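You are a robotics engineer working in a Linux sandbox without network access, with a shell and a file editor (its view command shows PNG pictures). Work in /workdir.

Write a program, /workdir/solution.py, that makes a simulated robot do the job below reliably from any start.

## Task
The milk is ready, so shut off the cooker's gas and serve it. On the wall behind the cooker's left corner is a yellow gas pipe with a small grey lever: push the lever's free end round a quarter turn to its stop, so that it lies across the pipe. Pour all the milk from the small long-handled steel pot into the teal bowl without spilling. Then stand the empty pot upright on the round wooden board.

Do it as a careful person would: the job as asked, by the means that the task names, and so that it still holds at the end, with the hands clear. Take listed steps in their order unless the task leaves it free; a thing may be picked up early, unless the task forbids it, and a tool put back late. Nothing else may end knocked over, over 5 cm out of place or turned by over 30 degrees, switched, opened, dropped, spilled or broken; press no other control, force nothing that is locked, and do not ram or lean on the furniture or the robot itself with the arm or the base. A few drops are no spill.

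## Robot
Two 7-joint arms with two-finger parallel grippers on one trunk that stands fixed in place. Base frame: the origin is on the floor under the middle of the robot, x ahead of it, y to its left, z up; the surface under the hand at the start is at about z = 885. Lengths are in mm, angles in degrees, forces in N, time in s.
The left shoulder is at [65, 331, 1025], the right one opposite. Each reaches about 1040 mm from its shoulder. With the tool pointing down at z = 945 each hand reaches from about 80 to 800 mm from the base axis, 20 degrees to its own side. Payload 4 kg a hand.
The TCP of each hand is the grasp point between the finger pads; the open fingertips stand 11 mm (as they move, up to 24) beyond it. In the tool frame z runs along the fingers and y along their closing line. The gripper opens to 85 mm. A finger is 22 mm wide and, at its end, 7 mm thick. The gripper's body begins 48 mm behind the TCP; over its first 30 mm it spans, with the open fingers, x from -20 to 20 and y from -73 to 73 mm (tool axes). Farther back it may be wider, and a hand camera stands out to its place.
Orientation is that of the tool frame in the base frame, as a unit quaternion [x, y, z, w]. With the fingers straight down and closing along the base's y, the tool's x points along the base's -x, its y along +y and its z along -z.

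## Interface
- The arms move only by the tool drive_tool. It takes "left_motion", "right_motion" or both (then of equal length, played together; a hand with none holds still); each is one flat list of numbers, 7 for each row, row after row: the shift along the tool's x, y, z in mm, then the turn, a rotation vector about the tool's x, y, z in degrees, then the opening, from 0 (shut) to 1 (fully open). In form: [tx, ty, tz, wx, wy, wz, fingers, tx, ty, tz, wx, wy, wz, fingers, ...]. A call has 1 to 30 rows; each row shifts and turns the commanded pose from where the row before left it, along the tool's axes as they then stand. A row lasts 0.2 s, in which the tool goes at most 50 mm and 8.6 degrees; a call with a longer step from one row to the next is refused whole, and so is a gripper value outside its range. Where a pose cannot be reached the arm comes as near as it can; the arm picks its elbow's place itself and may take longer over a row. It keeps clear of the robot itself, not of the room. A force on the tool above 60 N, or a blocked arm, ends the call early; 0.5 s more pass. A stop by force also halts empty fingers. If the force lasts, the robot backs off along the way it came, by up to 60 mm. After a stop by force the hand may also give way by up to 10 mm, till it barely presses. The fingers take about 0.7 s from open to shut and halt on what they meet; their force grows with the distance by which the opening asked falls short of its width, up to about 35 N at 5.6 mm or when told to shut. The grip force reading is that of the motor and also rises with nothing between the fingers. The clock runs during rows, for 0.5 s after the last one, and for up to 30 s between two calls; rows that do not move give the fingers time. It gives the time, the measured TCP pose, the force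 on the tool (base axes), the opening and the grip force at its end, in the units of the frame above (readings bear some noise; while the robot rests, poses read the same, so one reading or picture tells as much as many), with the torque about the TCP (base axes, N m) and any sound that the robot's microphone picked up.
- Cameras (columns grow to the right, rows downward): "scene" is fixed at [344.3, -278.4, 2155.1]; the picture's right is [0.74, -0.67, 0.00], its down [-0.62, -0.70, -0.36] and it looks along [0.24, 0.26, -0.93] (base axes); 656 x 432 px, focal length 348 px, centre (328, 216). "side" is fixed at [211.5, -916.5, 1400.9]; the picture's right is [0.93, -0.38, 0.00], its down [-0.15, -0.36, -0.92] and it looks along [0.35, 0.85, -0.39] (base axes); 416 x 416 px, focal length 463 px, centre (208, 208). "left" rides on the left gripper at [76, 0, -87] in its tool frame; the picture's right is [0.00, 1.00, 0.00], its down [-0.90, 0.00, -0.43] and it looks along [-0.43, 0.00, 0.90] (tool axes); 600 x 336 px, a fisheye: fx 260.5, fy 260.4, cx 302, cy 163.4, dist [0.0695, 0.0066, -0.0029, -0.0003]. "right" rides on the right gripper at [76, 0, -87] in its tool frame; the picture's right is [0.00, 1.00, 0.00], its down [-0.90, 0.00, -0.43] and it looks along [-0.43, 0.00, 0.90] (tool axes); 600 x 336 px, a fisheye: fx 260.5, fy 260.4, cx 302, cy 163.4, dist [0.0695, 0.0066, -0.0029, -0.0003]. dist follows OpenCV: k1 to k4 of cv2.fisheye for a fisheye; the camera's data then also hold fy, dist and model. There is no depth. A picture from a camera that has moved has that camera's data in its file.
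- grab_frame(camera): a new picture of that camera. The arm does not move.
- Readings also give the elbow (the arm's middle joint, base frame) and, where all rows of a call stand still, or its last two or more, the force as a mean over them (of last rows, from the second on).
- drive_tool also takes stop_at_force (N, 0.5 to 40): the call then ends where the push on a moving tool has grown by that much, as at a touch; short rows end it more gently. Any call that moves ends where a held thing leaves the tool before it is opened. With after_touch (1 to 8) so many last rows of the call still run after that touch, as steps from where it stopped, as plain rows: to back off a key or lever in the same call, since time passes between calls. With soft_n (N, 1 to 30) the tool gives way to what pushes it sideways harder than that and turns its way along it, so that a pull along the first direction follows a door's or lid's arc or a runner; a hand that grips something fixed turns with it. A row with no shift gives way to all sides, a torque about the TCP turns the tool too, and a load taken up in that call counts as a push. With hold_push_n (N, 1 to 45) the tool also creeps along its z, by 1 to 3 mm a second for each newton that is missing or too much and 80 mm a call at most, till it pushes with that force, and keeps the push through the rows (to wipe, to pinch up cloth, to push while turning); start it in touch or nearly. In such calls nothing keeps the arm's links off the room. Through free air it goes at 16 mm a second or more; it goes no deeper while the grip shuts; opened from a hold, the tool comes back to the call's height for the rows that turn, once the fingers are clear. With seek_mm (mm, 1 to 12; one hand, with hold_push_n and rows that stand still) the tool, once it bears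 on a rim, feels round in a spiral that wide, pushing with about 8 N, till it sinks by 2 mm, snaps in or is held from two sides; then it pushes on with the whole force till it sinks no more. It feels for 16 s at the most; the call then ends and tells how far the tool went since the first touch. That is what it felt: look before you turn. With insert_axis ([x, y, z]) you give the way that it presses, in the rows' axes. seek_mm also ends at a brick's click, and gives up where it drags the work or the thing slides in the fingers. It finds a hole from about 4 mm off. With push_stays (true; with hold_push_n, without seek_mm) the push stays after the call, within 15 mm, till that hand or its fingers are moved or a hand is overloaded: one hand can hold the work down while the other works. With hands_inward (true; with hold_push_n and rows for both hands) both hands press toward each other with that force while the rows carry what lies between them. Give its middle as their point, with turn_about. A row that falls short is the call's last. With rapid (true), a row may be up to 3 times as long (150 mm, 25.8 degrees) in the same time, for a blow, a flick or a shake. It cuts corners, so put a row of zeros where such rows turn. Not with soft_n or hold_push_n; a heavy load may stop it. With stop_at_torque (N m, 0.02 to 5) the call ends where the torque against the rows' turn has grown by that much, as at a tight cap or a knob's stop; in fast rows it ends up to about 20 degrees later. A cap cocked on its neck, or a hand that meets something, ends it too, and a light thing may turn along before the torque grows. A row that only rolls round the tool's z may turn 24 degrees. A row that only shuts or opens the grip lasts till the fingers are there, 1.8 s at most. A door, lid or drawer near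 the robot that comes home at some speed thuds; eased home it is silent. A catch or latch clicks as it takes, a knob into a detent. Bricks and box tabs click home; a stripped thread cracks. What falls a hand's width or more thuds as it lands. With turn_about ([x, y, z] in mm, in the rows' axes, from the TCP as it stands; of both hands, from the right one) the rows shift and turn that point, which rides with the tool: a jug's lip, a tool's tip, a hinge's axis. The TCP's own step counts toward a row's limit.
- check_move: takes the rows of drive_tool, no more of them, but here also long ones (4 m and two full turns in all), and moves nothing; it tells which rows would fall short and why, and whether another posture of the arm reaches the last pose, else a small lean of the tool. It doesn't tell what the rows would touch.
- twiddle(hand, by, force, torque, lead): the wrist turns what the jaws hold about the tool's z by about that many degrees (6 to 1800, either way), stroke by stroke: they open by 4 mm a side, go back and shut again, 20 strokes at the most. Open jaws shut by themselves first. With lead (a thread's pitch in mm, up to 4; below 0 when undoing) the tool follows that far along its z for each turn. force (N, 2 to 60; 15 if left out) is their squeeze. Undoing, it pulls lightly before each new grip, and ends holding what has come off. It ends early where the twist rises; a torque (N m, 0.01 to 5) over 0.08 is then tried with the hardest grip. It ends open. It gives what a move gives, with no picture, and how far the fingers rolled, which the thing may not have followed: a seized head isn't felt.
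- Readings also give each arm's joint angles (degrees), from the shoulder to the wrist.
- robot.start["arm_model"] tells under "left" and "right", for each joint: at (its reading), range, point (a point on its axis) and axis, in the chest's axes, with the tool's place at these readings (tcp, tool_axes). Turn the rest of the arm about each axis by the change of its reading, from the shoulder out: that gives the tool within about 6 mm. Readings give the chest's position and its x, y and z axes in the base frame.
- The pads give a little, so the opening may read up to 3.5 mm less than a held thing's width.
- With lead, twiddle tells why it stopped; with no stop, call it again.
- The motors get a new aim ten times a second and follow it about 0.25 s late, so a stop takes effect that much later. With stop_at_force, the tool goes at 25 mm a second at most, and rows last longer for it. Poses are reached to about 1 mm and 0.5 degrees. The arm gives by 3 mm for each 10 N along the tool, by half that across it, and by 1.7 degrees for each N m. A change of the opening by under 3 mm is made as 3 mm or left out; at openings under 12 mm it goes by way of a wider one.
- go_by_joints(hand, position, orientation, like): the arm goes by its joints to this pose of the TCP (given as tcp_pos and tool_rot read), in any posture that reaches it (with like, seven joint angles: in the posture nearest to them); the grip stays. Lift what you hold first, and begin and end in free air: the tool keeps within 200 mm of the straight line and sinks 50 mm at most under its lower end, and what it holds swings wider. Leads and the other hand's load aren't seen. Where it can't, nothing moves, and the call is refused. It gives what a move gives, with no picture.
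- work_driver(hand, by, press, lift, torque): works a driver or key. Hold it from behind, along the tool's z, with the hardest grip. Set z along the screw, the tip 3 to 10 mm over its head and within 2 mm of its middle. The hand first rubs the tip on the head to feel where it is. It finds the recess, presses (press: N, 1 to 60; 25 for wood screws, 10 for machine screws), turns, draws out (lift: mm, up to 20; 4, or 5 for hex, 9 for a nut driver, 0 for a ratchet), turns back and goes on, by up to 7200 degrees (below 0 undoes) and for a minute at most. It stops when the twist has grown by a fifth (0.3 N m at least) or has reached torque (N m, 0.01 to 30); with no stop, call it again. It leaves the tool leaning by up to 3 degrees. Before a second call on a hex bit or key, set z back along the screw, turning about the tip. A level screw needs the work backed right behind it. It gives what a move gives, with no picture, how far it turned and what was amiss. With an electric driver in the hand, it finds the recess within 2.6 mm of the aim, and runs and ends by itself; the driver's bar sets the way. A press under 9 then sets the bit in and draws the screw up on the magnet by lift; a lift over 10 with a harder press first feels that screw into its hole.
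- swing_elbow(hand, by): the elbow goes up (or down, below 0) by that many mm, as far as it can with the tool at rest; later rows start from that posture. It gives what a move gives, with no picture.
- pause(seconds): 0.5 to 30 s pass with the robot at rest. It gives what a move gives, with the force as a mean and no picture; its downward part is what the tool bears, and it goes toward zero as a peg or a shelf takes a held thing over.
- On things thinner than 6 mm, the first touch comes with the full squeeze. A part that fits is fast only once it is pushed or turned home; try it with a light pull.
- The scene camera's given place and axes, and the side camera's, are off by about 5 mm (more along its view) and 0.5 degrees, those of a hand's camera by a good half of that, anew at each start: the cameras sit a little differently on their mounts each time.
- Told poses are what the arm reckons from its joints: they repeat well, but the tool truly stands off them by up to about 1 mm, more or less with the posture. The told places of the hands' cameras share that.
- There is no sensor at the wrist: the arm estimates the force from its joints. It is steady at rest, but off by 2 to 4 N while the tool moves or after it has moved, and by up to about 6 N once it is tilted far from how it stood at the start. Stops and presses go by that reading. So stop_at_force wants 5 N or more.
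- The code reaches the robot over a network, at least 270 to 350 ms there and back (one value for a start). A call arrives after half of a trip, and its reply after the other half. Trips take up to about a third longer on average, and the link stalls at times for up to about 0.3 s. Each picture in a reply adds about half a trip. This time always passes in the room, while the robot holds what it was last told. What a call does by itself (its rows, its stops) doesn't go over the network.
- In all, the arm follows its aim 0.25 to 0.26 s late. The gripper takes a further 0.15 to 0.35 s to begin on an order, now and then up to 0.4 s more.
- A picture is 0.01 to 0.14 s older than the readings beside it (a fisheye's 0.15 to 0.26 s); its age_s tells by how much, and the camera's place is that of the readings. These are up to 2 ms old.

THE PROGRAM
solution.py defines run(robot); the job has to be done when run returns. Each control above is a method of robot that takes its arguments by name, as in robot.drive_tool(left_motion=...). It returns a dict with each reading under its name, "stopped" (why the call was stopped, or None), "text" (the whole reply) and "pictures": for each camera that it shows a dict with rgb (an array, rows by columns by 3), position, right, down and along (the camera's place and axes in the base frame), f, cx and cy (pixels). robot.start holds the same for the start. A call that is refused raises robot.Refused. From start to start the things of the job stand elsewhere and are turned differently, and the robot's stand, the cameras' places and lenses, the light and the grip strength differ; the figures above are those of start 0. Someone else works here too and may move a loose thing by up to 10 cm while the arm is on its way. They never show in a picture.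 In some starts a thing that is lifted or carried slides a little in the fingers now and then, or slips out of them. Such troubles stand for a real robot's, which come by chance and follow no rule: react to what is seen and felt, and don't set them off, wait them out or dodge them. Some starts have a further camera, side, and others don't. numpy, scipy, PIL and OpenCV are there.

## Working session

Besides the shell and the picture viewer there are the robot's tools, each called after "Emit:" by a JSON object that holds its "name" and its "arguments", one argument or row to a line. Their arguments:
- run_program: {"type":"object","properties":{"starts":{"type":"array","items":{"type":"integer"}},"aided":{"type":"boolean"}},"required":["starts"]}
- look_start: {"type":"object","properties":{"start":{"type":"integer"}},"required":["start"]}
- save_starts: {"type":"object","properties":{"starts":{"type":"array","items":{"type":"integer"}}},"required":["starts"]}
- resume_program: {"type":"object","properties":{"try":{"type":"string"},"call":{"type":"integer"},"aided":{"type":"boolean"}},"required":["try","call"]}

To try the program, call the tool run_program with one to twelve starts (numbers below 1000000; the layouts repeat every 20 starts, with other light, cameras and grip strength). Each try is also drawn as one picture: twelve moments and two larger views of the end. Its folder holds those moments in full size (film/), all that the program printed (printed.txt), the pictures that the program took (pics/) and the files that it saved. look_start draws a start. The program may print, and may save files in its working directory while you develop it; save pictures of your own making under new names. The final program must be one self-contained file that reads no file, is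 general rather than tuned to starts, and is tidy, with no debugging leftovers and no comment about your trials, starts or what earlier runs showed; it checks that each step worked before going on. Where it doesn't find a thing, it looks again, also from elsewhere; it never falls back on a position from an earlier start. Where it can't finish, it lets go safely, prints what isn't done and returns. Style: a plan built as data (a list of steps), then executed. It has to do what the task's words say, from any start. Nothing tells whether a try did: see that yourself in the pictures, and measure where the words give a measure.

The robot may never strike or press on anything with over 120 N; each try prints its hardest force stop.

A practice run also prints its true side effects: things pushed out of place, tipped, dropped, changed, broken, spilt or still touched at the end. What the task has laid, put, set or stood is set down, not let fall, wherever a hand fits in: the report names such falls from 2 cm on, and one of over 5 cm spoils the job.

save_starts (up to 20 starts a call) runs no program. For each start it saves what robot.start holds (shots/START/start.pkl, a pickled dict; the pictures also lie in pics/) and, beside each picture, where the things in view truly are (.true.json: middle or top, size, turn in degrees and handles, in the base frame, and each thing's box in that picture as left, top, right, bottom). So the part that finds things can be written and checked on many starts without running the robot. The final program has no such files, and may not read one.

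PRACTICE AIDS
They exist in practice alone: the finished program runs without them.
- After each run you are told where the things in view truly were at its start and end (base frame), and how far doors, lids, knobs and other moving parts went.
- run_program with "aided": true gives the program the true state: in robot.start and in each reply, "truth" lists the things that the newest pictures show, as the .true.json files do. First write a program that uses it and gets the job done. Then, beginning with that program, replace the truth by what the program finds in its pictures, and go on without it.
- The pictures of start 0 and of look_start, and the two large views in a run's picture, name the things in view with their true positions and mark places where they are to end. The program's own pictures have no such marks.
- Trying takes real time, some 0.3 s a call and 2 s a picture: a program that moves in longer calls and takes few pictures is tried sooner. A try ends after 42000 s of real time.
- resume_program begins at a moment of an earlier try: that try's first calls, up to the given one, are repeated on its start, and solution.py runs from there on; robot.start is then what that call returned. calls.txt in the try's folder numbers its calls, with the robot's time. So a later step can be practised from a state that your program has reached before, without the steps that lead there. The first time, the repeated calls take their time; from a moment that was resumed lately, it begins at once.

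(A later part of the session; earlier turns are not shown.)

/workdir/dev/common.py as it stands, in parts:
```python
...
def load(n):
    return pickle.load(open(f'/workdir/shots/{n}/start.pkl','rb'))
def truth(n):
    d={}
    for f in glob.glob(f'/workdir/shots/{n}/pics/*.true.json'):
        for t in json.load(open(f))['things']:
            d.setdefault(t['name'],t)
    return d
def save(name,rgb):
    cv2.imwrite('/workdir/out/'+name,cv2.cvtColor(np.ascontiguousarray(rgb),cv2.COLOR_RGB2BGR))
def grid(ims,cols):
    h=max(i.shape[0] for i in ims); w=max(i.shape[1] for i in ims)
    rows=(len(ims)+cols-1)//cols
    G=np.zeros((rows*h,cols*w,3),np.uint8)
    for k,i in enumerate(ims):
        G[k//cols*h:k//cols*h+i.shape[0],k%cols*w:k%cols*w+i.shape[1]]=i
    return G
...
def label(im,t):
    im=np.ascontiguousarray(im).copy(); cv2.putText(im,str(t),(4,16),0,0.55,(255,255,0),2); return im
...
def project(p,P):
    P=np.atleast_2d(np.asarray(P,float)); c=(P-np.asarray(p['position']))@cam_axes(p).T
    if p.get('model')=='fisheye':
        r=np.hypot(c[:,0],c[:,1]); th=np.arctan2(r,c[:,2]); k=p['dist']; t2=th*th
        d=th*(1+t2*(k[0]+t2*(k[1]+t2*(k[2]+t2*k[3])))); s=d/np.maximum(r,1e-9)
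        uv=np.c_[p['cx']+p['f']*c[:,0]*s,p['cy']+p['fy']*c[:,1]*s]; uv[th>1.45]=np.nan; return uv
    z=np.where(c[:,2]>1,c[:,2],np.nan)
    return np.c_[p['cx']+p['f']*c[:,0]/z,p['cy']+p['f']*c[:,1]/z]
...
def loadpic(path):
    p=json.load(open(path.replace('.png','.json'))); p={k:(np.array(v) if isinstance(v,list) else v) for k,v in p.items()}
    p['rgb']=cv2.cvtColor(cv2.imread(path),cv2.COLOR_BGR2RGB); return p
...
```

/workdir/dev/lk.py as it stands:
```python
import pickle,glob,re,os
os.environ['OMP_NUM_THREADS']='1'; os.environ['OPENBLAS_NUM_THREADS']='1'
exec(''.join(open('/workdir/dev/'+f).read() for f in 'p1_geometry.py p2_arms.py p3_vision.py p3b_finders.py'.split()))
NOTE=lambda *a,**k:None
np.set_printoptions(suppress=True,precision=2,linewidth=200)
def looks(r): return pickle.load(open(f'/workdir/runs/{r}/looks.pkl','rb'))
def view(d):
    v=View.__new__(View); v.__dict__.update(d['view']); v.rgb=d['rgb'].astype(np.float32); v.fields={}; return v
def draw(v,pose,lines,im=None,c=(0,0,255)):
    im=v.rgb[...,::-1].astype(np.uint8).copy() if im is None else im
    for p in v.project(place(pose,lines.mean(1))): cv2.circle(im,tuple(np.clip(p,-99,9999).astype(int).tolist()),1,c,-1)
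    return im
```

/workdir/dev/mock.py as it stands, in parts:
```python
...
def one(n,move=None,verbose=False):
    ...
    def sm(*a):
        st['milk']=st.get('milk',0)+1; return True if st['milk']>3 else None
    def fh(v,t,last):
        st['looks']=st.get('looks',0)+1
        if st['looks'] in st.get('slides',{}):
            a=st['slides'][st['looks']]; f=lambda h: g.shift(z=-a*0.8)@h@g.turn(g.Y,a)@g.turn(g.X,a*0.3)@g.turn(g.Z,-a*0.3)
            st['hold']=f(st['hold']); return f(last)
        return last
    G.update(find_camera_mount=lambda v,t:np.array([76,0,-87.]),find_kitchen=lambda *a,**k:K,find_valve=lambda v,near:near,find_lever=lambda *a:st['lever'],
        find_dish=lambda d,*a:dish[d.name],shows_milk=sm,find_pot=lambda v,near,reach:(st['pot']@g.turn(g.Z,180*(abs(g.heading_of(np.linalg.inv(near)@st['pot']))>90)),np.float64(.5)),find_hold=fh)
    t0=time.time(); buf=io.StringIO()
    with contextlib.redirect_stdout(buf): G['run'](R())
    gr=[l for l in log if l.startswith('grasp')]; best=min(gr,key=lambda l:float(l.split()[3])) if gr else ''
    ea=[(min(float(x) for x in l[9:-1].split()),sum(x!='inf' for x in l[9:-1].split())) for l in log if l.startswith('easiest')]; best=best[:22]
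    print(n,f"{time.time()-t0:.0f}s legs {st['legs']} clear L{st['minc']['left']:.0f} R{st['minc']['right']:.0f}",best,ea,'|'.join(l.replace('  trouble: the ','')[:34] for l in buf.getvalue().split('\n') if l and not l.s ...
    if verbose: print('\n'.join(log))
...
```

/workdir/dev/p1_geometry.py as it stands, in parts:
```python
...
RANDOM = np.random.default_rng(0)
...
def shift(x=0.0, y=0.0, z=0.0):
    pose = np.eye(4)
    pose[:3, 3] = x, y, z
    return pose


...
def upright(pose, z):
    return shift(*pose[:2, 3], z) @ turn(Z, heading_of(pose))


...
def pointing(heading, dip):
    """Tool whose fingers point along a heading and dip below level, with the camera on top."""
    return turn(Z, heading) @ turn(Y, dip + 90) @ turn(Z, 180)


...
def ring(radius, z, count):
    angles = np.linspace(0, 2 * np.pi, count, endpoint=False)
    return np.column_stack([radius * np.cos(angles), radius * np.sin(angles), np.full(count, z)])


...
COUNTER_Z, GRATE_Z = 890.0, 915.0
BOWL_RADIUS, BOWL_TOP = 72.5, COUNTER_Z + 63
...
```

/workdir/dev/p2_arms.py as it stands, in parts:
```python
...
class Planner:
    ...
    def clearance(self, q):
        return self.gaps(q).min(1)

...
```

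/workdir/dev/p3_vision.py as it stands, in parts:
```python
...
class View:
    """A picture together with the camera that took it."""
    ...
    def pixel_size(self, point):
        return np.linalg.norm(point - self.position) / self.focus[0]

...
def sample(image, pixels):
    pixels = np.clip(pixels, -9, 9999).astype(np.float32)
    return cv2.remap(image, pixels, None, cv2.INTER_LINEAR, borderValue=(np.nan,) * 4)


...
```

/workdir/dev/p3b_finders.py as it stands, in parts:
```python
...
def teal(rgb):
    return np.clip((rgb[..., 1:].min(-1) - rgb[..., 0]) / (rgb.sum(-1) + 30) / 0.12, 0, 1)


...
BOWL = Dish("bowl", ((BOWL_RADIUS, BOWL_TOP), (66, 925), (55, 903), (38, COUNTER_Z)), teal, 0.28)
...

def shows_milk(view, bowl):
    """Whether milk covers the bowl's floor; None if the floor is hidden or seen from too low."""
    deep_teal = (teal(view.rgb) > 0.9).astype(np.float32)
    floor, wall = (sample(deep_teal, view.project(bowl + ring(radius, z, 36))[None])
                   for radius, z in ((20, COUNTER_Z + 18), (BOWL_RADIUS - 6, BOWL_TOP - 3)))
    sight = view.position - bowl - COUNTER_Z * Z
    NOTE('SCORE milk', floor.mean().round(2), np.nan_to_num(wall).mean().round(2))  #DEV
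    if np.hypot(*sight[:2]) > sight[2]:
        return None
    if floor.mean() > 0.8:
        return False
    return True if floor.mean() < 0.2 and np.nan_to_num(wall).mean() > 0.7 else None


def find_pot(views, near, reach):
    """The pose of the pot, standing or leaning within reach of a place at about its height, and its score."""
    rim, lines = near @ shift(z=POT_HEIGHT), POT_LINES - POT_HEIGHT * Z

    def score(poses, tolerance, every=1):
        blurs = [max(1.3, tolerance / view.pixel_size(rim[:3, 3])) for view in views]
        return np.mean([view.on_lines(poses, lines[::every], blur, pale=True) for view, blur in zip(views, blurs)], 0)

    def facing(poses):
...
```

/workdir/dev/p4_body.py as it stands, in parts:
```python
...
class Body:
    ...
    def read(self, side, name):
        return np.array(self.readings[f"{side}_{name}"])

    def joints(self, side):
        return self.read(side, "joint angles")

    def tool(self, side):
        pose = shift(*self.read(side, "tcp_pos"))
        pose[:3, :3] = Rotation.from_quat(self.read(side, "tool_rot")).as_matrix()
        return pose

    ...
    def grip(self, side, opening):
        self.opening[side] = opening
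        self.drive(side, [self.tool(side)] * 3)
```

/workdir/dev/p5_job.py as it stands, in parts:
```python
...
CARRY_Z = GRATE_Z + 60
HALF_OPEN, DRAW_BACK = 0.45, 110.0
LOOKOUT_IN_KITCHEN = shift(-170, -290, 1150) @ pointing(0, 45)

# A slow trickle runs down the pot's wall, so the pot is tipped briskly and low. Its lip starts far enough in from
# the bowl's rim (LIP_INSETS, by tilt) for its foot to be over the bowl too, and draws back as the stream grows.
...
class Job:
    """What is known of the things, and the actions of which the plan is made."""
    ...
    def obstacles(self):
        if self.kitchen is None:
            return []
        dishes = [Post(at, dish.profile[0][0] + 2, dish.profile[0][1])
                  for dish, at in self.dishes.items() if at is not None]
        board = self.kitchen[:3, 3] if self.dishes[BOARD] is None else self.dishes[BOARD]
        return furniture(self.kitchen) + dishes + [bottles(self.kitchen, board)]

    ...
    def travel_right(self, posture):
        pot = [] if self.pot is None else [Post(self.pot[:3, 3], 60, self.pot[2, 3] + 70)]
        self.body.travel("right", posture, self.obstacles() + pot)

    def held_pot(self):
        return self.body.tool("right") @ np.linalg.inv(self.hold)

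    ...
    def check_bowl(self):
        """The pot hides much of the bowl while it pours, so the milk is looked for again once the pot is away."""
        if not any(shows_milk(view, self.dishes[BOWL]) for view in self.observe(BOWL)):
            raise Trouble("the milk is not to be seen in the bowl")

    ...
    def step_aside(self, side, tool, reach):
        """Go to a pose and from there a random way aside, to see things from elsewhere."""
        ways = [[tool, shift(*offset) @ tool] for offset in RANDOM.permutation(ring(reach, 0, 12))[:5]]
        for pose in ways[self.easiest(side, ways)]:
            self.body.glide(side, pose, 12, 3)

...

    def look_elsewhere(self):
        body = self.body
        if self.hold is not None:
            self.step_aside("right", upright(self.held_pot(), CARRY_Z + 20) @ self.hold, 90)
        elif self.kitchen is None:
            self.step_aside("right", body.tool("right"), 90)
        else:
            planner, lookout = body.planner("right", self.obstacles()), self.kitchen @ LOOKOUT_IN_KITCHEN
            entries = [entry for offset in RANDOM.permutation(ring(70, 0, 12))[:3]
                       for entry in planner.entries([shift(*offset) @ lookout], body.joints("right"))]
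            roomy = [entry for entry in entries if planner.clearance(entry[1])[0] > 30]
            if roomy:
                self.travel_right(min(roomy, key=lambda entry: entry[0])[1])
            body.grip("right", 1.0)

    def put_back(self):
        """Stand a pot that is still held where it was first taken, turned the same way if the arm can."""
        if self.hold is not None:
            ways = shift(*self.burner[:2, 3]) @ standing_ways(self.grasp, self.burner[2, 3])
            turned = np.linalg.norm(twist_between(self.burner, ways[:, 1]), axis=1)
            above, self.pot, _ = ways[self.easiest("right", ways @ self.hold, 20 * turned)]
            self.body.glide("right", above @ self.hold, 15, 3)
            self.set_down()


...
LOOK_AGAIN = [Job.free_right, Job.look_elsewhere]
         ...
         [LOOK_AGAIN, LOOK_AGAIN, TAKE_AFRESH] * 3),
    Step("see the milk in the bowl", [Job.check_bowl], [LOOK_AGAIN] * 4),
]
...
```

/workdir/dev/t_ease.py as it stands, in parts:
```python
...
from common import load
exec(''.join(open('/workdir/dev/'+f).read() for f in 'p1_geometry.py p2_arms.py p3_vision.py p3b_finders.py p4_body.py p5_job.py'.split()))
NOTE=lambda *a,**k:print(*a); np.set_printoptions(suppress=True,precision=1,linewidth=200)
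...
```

View /workdir/out/o.png

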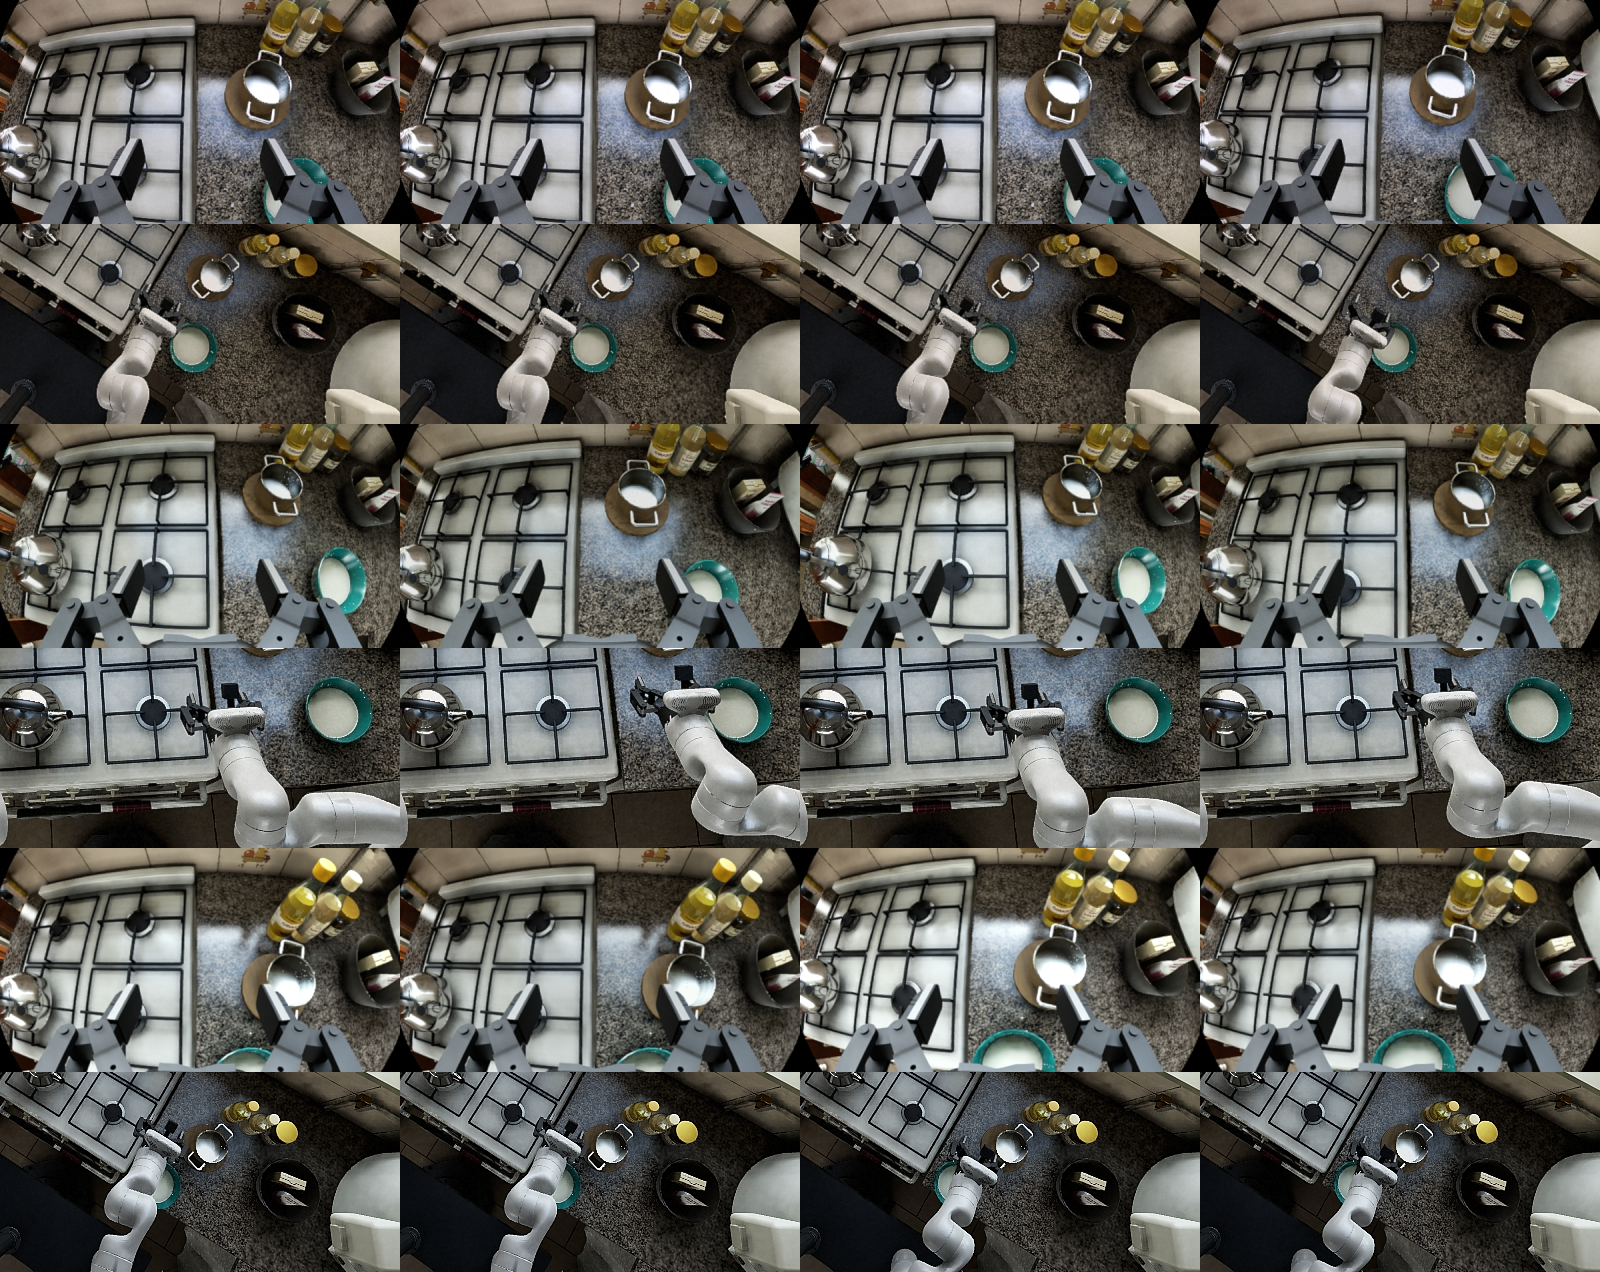

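```bash
cd /workdir/dev; cat > t_milk2.py <<'E'
exec(open('/workdir/dev/lk.py').read())
from common import loadpic,truth
from multiprocessing import Pool
def tl(rgb): return (rgb[..., 1:].min(-1) - rgb[..., 0]) / (rgb.sum(-1) + 30) / 0.12
def one(d):
    n=int(d.split('start')[-1]); b=np.array([*truth(n%20)['bowl']['centre'][:2],0.]); out=[]
    sc=sorted(glob.glob(d+'/pics/*_scene.png')); ks=[int(os.path.basename(f)[:3]) for f in sc]
    rs=sorted(glob.glob(d+'/pics/*_right.png'))
    for f,k in zip(sc,ks):
        h=d+f'/pics/{k-1:03d}_right.png'
        if not os.path.exists(h): continue
        for g in (h,f):
            v=View(loadpic(g)); c=v.project(b+np.array([0,0,930.])); s=v.pixel_size(b+930*Z)
            r=int(110/s); pad=cv2.copyMakeBorder(v.rgb.astype(np.uint8),400,400,400,400,0); x,y=(np.clip(c,-100,750)+400).astype(int)
            crop=pad[max(0,y-r):y+r,max(0,x-r):x+r]
            out.append(dict(n=n,f=g,b=b,crop=cv2.resize(crop,(80,80),interpolation=cv2.INTER_AREA) if crop.size else np.zeros((80,80,3),np.uint8)))
    return out
if __name__=='__main__':
    ds=sorted(glob.glob('/workdir/runs/042_*')+glob.glob('/workdir/runs/036_*')+glob.glob('/workdir/runs/035_*')+glob.glob('/workdir/runs/034_start73'))
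    R=sum(Pool(2).map(one,ds),[]); pickle.dump(R,open('milk_set.pkl','wb')); print(len(R))
    for r in R:
        if r['n'] in (120,122) and 'scene' in r['f']:
            v=View(loadpic(r['f'])); t=tl(v.rgb).astype(np.float32)
            w=np.array([sample(t,v.project(r['b']+ring(rad,950,36))[None])[0] for rad in np.arange(52,84,4)])
            print(r['n'],r['f'][-13:],'floor',sample(t,v.project(r['b']+ring(20,908,36))[None]).mean().round(2),'one ring',(w[4]>0.9).mean().round(2),'band',np.sort(w.max(0))[[3,9,18,27]])
E
python3 t_milk2.py
```

```text
702
120 001_scene.png floor 1.2 one ring 0.75 band [2.34 2.69 2.82 2.9 ]
120 045_scene.png floor 1.22 one ring 0.75 band [2.44 2.73 2.82 2.94]
120 074_scene.png floor 1.23 one ring 0.75 band [2.26 2.65 2.79 2.87]
120 078_scene.png floor -0.4 one ring 0.33 band [-0.13  0.01  2.3   2.89]
120 088_scene.png floor -0.03 one ring 0.19 band [-0.11  0.    1.18  2.29]
120 090_scene.png floor -0.02 one ring 0.14 band [-0.14  0.02  1.06  2.37]
120 093_scene.png floor -0.09 one ring 0.25 band [-0.2  -0.16 -0.05  2.4 ]
120 105_scene.png floor -0.29 one ring 0.25 band [-0.05 -0.03  1.34  2.42]
120 107_scene.png floor -0.29 one ring 0.25 band [-0.04 -0.03  1.36  2.5 ]
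120 120_scene.png floor -0.3 one ring 0.39 band [0.2  0.94 1.92 2.4 ]
120 125_scene.png floor -0.3 one ring 0.42 band [0.18 0.94 1.9  2.38]
120 130_scene.png floor -0.3 one ring 0.39 band [-0.13  0.49  1.9   2.37]
122 001_scene.png floor 1.25 one ring 0.61 band [2.64 2.87 2.97 3.07]
122 048_scene.png floor 1.25 one ring 0.61 band [2.53 2.82 2.98 3.09]
122 074_scene.png floor 1.28 one ring 0.64 band [2.62 2.85 2.98 3.1 ]
122 079_scene.png floor 1.67 one ring 0.03 band [-0.04 -0.01  0.65  2.15]
122 089_scene.png floor -0.25 one ring 0.0 band [-0.01  0.02  0.48  0.86]
122 091_scene.png floor -0.23 one ring 0.03 band [-0.02  0.02  0.53  0.94]
122 094_scene.png floor -0.19 one ring 0.14 band [-0.02  0.02  0.91  1.43]
122 097_scene.png floor -0.19 one ring 0.17 band [-0.04 -0.01  0.97  1.7 ]
122 109_scene.png floor -0.2 one ring 0.17 band [-0.04 -0.    0.98  1.93]
122 111_scene.png floor -0.2 one ring 0.19 band [-0.04 -0.02  1.03  1.82]
122 120_scene.png floor -0.17 one ring 0.58 band [0.92 1.32 2.06 2.75]
122 125_scene.png floor -0.15 one ring 0.47 band [0.04 0.92 2.13 2.79]
122 130_scene.png floor -0.16 one ring 0.58 band [0.91 1.27 2.05 2.75]
122 135_scene.png floor -0.16 one ring 0.58 band [0.87 1.29 2.06 2.69]
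```

```bash
cd /workdir/dev; python3 - <<'E'
def sub(f,old,new):
    s=open(f).read(); assert s.count(old)==1,(f,old); open(f,'w').write(s.replace(old,new))
s=open('p3b_finders.py').read(); a=s.index('def shows_milk'); b=s.index('def find_pot')
open('p3b_finders.py','w').write(s[:a]+'''def shows_milk(view, bowl):
    """Whether milk covers the bowl's floor; None if the floor is hidden or seen from too low."""
    def colours(radii, z):
        return np.nan_to_num(sample(view.rgb, view.project(bowl + [ring(radius, z, 36) for radius in radii])))

    floor, wall = colours([20], COUNTER_Z + 18), colours(range(52, 84, 4), BOWL_TOP - 3)
    sight, on_wall = view.position - bowl - COUNTER_Z * Z, teal(wall) > 0.9
    bare, ringed = (teal(floor) > 0.9).mean(), on_wall.any(0).mean()
    NOTE('SCORE milk', bare.round(2), ringed.round(2))  #DEV
    if np.hypot(*sight[:2]) > sight[2]:
        return None
    if bare > 0.8:
        return False
    return True if bare < 0.2 and ringed > 0.7 and np.median(floor) > 1.5 * np.median(wall[on_wall]) else None


'''+s[b:])
sub('p5_job.py','''LOOKOUT_IN_KITCHEN = shift(-170, -290, 1150) @ pointing(0, 45)
''','''LOOKOUT_IN_KITCHEN = shift(-170, -290, 1150) @ pointing(0, 45)
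LOOKOUT_OVER_BOWL = shift(-40, 10, 1090) @ pointing(0, 65)
''')
s=open('p5_job.py').read(); a=s.index('    def look_elsewhere'); b=s.index('    def put_back')
open('p5_job.py','w').write(s[:a]+'''    def visit(self, lookout, reach):
        """Take the empty right hand to a random place round a lookout where the arm has room."""
        planner = self.body.planner("right", self.obstacles())
        for offset in RANDOM.permutation(ring(reach, 0, 12)):
            entries = planner.entries([shift(*offset) @ lookout], self.body.joints("right"))
            if entries and planner.clearance(entries[0][1])[0] > 30:
                self.travel_right(entries[0][1])
                break
        self.body.grip("right", 1.0)

    def look_into_bowl(self):
        self.visit(shift(*self.dishes[BOWL]) @ LOOKOUT_OVER_BOWL, 20)

    def look_elsewhere(self):
        if self.hold is not None:
            self.step_aside("right", upright(self.held_pot(), CARRY_Z + 20) @ self.hold, 90)
        elif self.kitchen is None:
            self.step_aside("right", self.body.tool("right"), 90)
        else:
            self.visit(self.kitchen @ LOOKOUT_IN_KITCHEN, 70)

'''+s[b:])
sub('p5_job.py','[Job.check_bowl], [LOOK_AGAIN] * 4)','[Job.check_bowl], [[Job.look_into_bowl], LOOK_AGAIN] * 3)')
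E
cat > t_milk3.py <<'E'
exec(open('/workdir/dev/lk.py').read())
from common import loadpic,grid,save,label
R=pickle.load(open('milk_set.pkl','rb')); G={True:[],False:[],None:[]}
for r in R: G[shows_milk(View(loadpic(r['f'])),r['b'])].append(r)
print({k:len(v) for k,v in G.items()})
ims=[]
for k in (True,False):
    c=[label(r['crop'],r['n']) for r in G[k]]; ims.append(grid(c,20)); ims.append(np.full((8,1600,3),255,np.uint8))
save('o.png',np.vstack(ims))
E
python3 t_milk3.py
```

```text
{True: 74, False: 54, None: 574}
```

View /workdir/out/o.png

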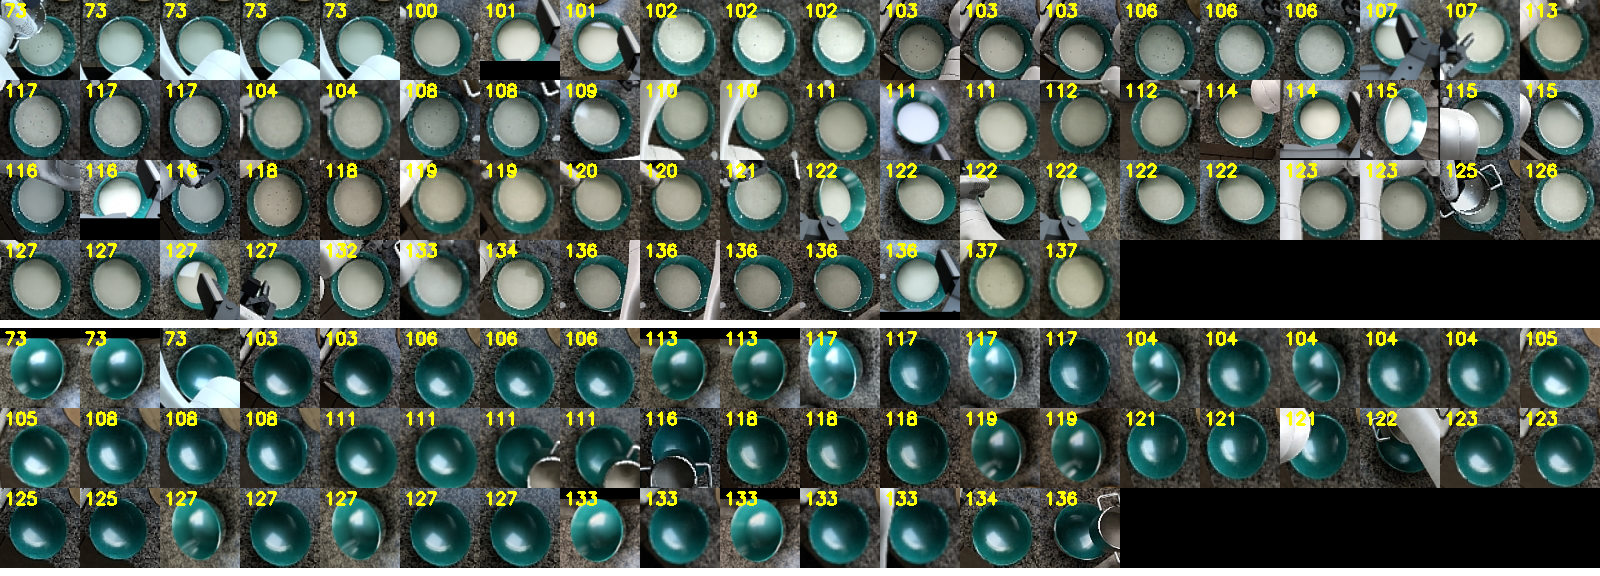

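```bash
cd /workdir/dev; sed -i "s/return True if st\['milk'\]>3 else None/return True if st['milk']>5 else None/" mock.py; sed -i "s/^    t0=time.time(); buf=io.StringIO()/    _tr=G['Job'].travel_right\n    def tr(job,q): st['tr']=st.get('tr',0)+1; _tr(job,q)\n    G['Job'].travel_right=tr\n    t0=time.time(); buf=io.StringIO()/; s/s legs {st\['legs'\]}/s travels {st.get('tr')} legs {st['legs']}/" mock.py; timeout 570 python3 mock.py 'range(20)' 2>&1 | sed 's/\[(.*)\]//; s/milk is not to be seen in the bowl/M/g' | cut -c1-150
```

```text
1 38s travels 3 legs 29 clear L27 R67 grasp -65 55.0 4760.0   M|M
0 40s travels 3 legs 29 clear L27 R40 grasp -65 55.0 4802.0   M|M
2 41s travels 3 legs 29 clear L27 R49 grasp -65 55.0 4812.0   M|M
3 41s travels 3 legs 34 clear L27 R28 grasp -65 40.0 5697.0   M|M
4 38s travels 3 legs 29 clear L27 R29 grasp -65 55.0 4991.0   M|M
5 39s travels 3 legs 32 clear L27 R67 grasp -65 55.0 4958.0   M|M
6 39s travels 3 legs 30 clear L27 R44 grasp -65 55.0 4972.0   M|M
7 38s travels 3 legs 29 clear L27 R28 grasp -65 40.0 5299.0   M|M
8 39s travels 3 legs 29 clear L27 R65 grasp -65 55.0 4643.0   M|M
9 38s travels 3 legs 26 clear L27 R57 grasp 65 40.0 4522.0 [  M|M
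10 39s travels 3 legs 32 clear L27 R67 grasp -65 55.0 4778.0   M|M
11 38s travels 3 legs 25 clear L27 R58 grasp 65 40.0 4597.0 [  M|M
12 41s travels 3 legs 26 clear L27 R59 grasp -65 55.0 4737.0   M|M
13 40s travels 3 legs 24 clear L27 R52 grasp -65 55.0 5228.0   M|M
14 40s travels 3 legs 27 clear L27 R64 grasp -65 55.0 5034.0   M|M
15 43s travels 3 legs 30 clear L27 R67 grasp -65 55.0 4687.0   M|M
17 34s travels 3 legs 22 clear L27 R28 grasp -65 40.0 5561.0   M|M
16 43s travels 3 legs 27 clear L20 R58 grasp 65 40.0 4216.0 [  M|M
18 40s travels 3 legs 24 clear L27 R37 grasp -65 55.0 4953.0   M|M
19 40s travels 3 legs 23 clear L27 R37 grasp -65 55.0 5088.0   M|M
```

```bash
cd /workdir/dev; ls; cat build.sh; ./build.sh final; wc -l ../solution.py; awk 'length>120' ../solution.py | head; grep -nE 'NOTE|LOG|DEV' ../solution.py | head
```

```text
build.sh
common.py
devlog.py
dv.py
e1.py
e2.py
e3.py
e4.py
e5.py
e6.py
e7.py
e8.py
exp.sh
final_032.py
final_036.py
final_042.py
holds.sh
kin.py
lk.py
m_board.txt
m_bowl.txt
m_plain.txt
m_slide.txt
m_slip.txt
milk_set.pkl
mk_pots.py
mk_sets.py
mock.py
old4
old5
p1_geometry.py
p2_arms.py
p3_vision.py
p3b_finders.py
p4_body.py
p5_job.py
probe105.py
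r105.txt
resume.sh
room_probe.py
scores.sh
t_105.py
t_23.py
t_67.py
t_a.py
t_b.py
t_board.py
t_dbg.py
t_dirs.py
t_e4.py
t_ease.py
t_f1.py
t_f2.py
t_f3.py
t_f4.py
t_f5.py
t_f6.py
t_f7.py
t_f8.py
t_far.py
t_g.py
t_hob.py
t_hob2.py
t_hold.py
t_ik.py
t_lean.py
t_milk.py
t_milk2.py
t_milk3.py
t_ov.py
t_plan.py
t_pot.py
t_pot2.py
t_pour.py
t_valveplan.py
t_wing.py
v_a.py
v_diff.py
v_end.py
v_exp.py
v_film.py
v_looks.py
v_ortho.py
v_pour.py
#!/bin/bash
# build.sh dev|final [outfile]
cd /workdir/dev; out=${2:-../solution.py}
P="p1_geometry.py p2_arms.py p3_vision.py p3b_finders.py p4_body.py p5_job.py"
if [ "$1" = dev ]; then cat $P devlog.py > $out; else cat $P | grep -v '#DEV' > $out; fi
python3 -c "import ast;ast.parse(open('$out').read())"; wc -l $out
1240 ../solution.py
1240 ../solution.py
```

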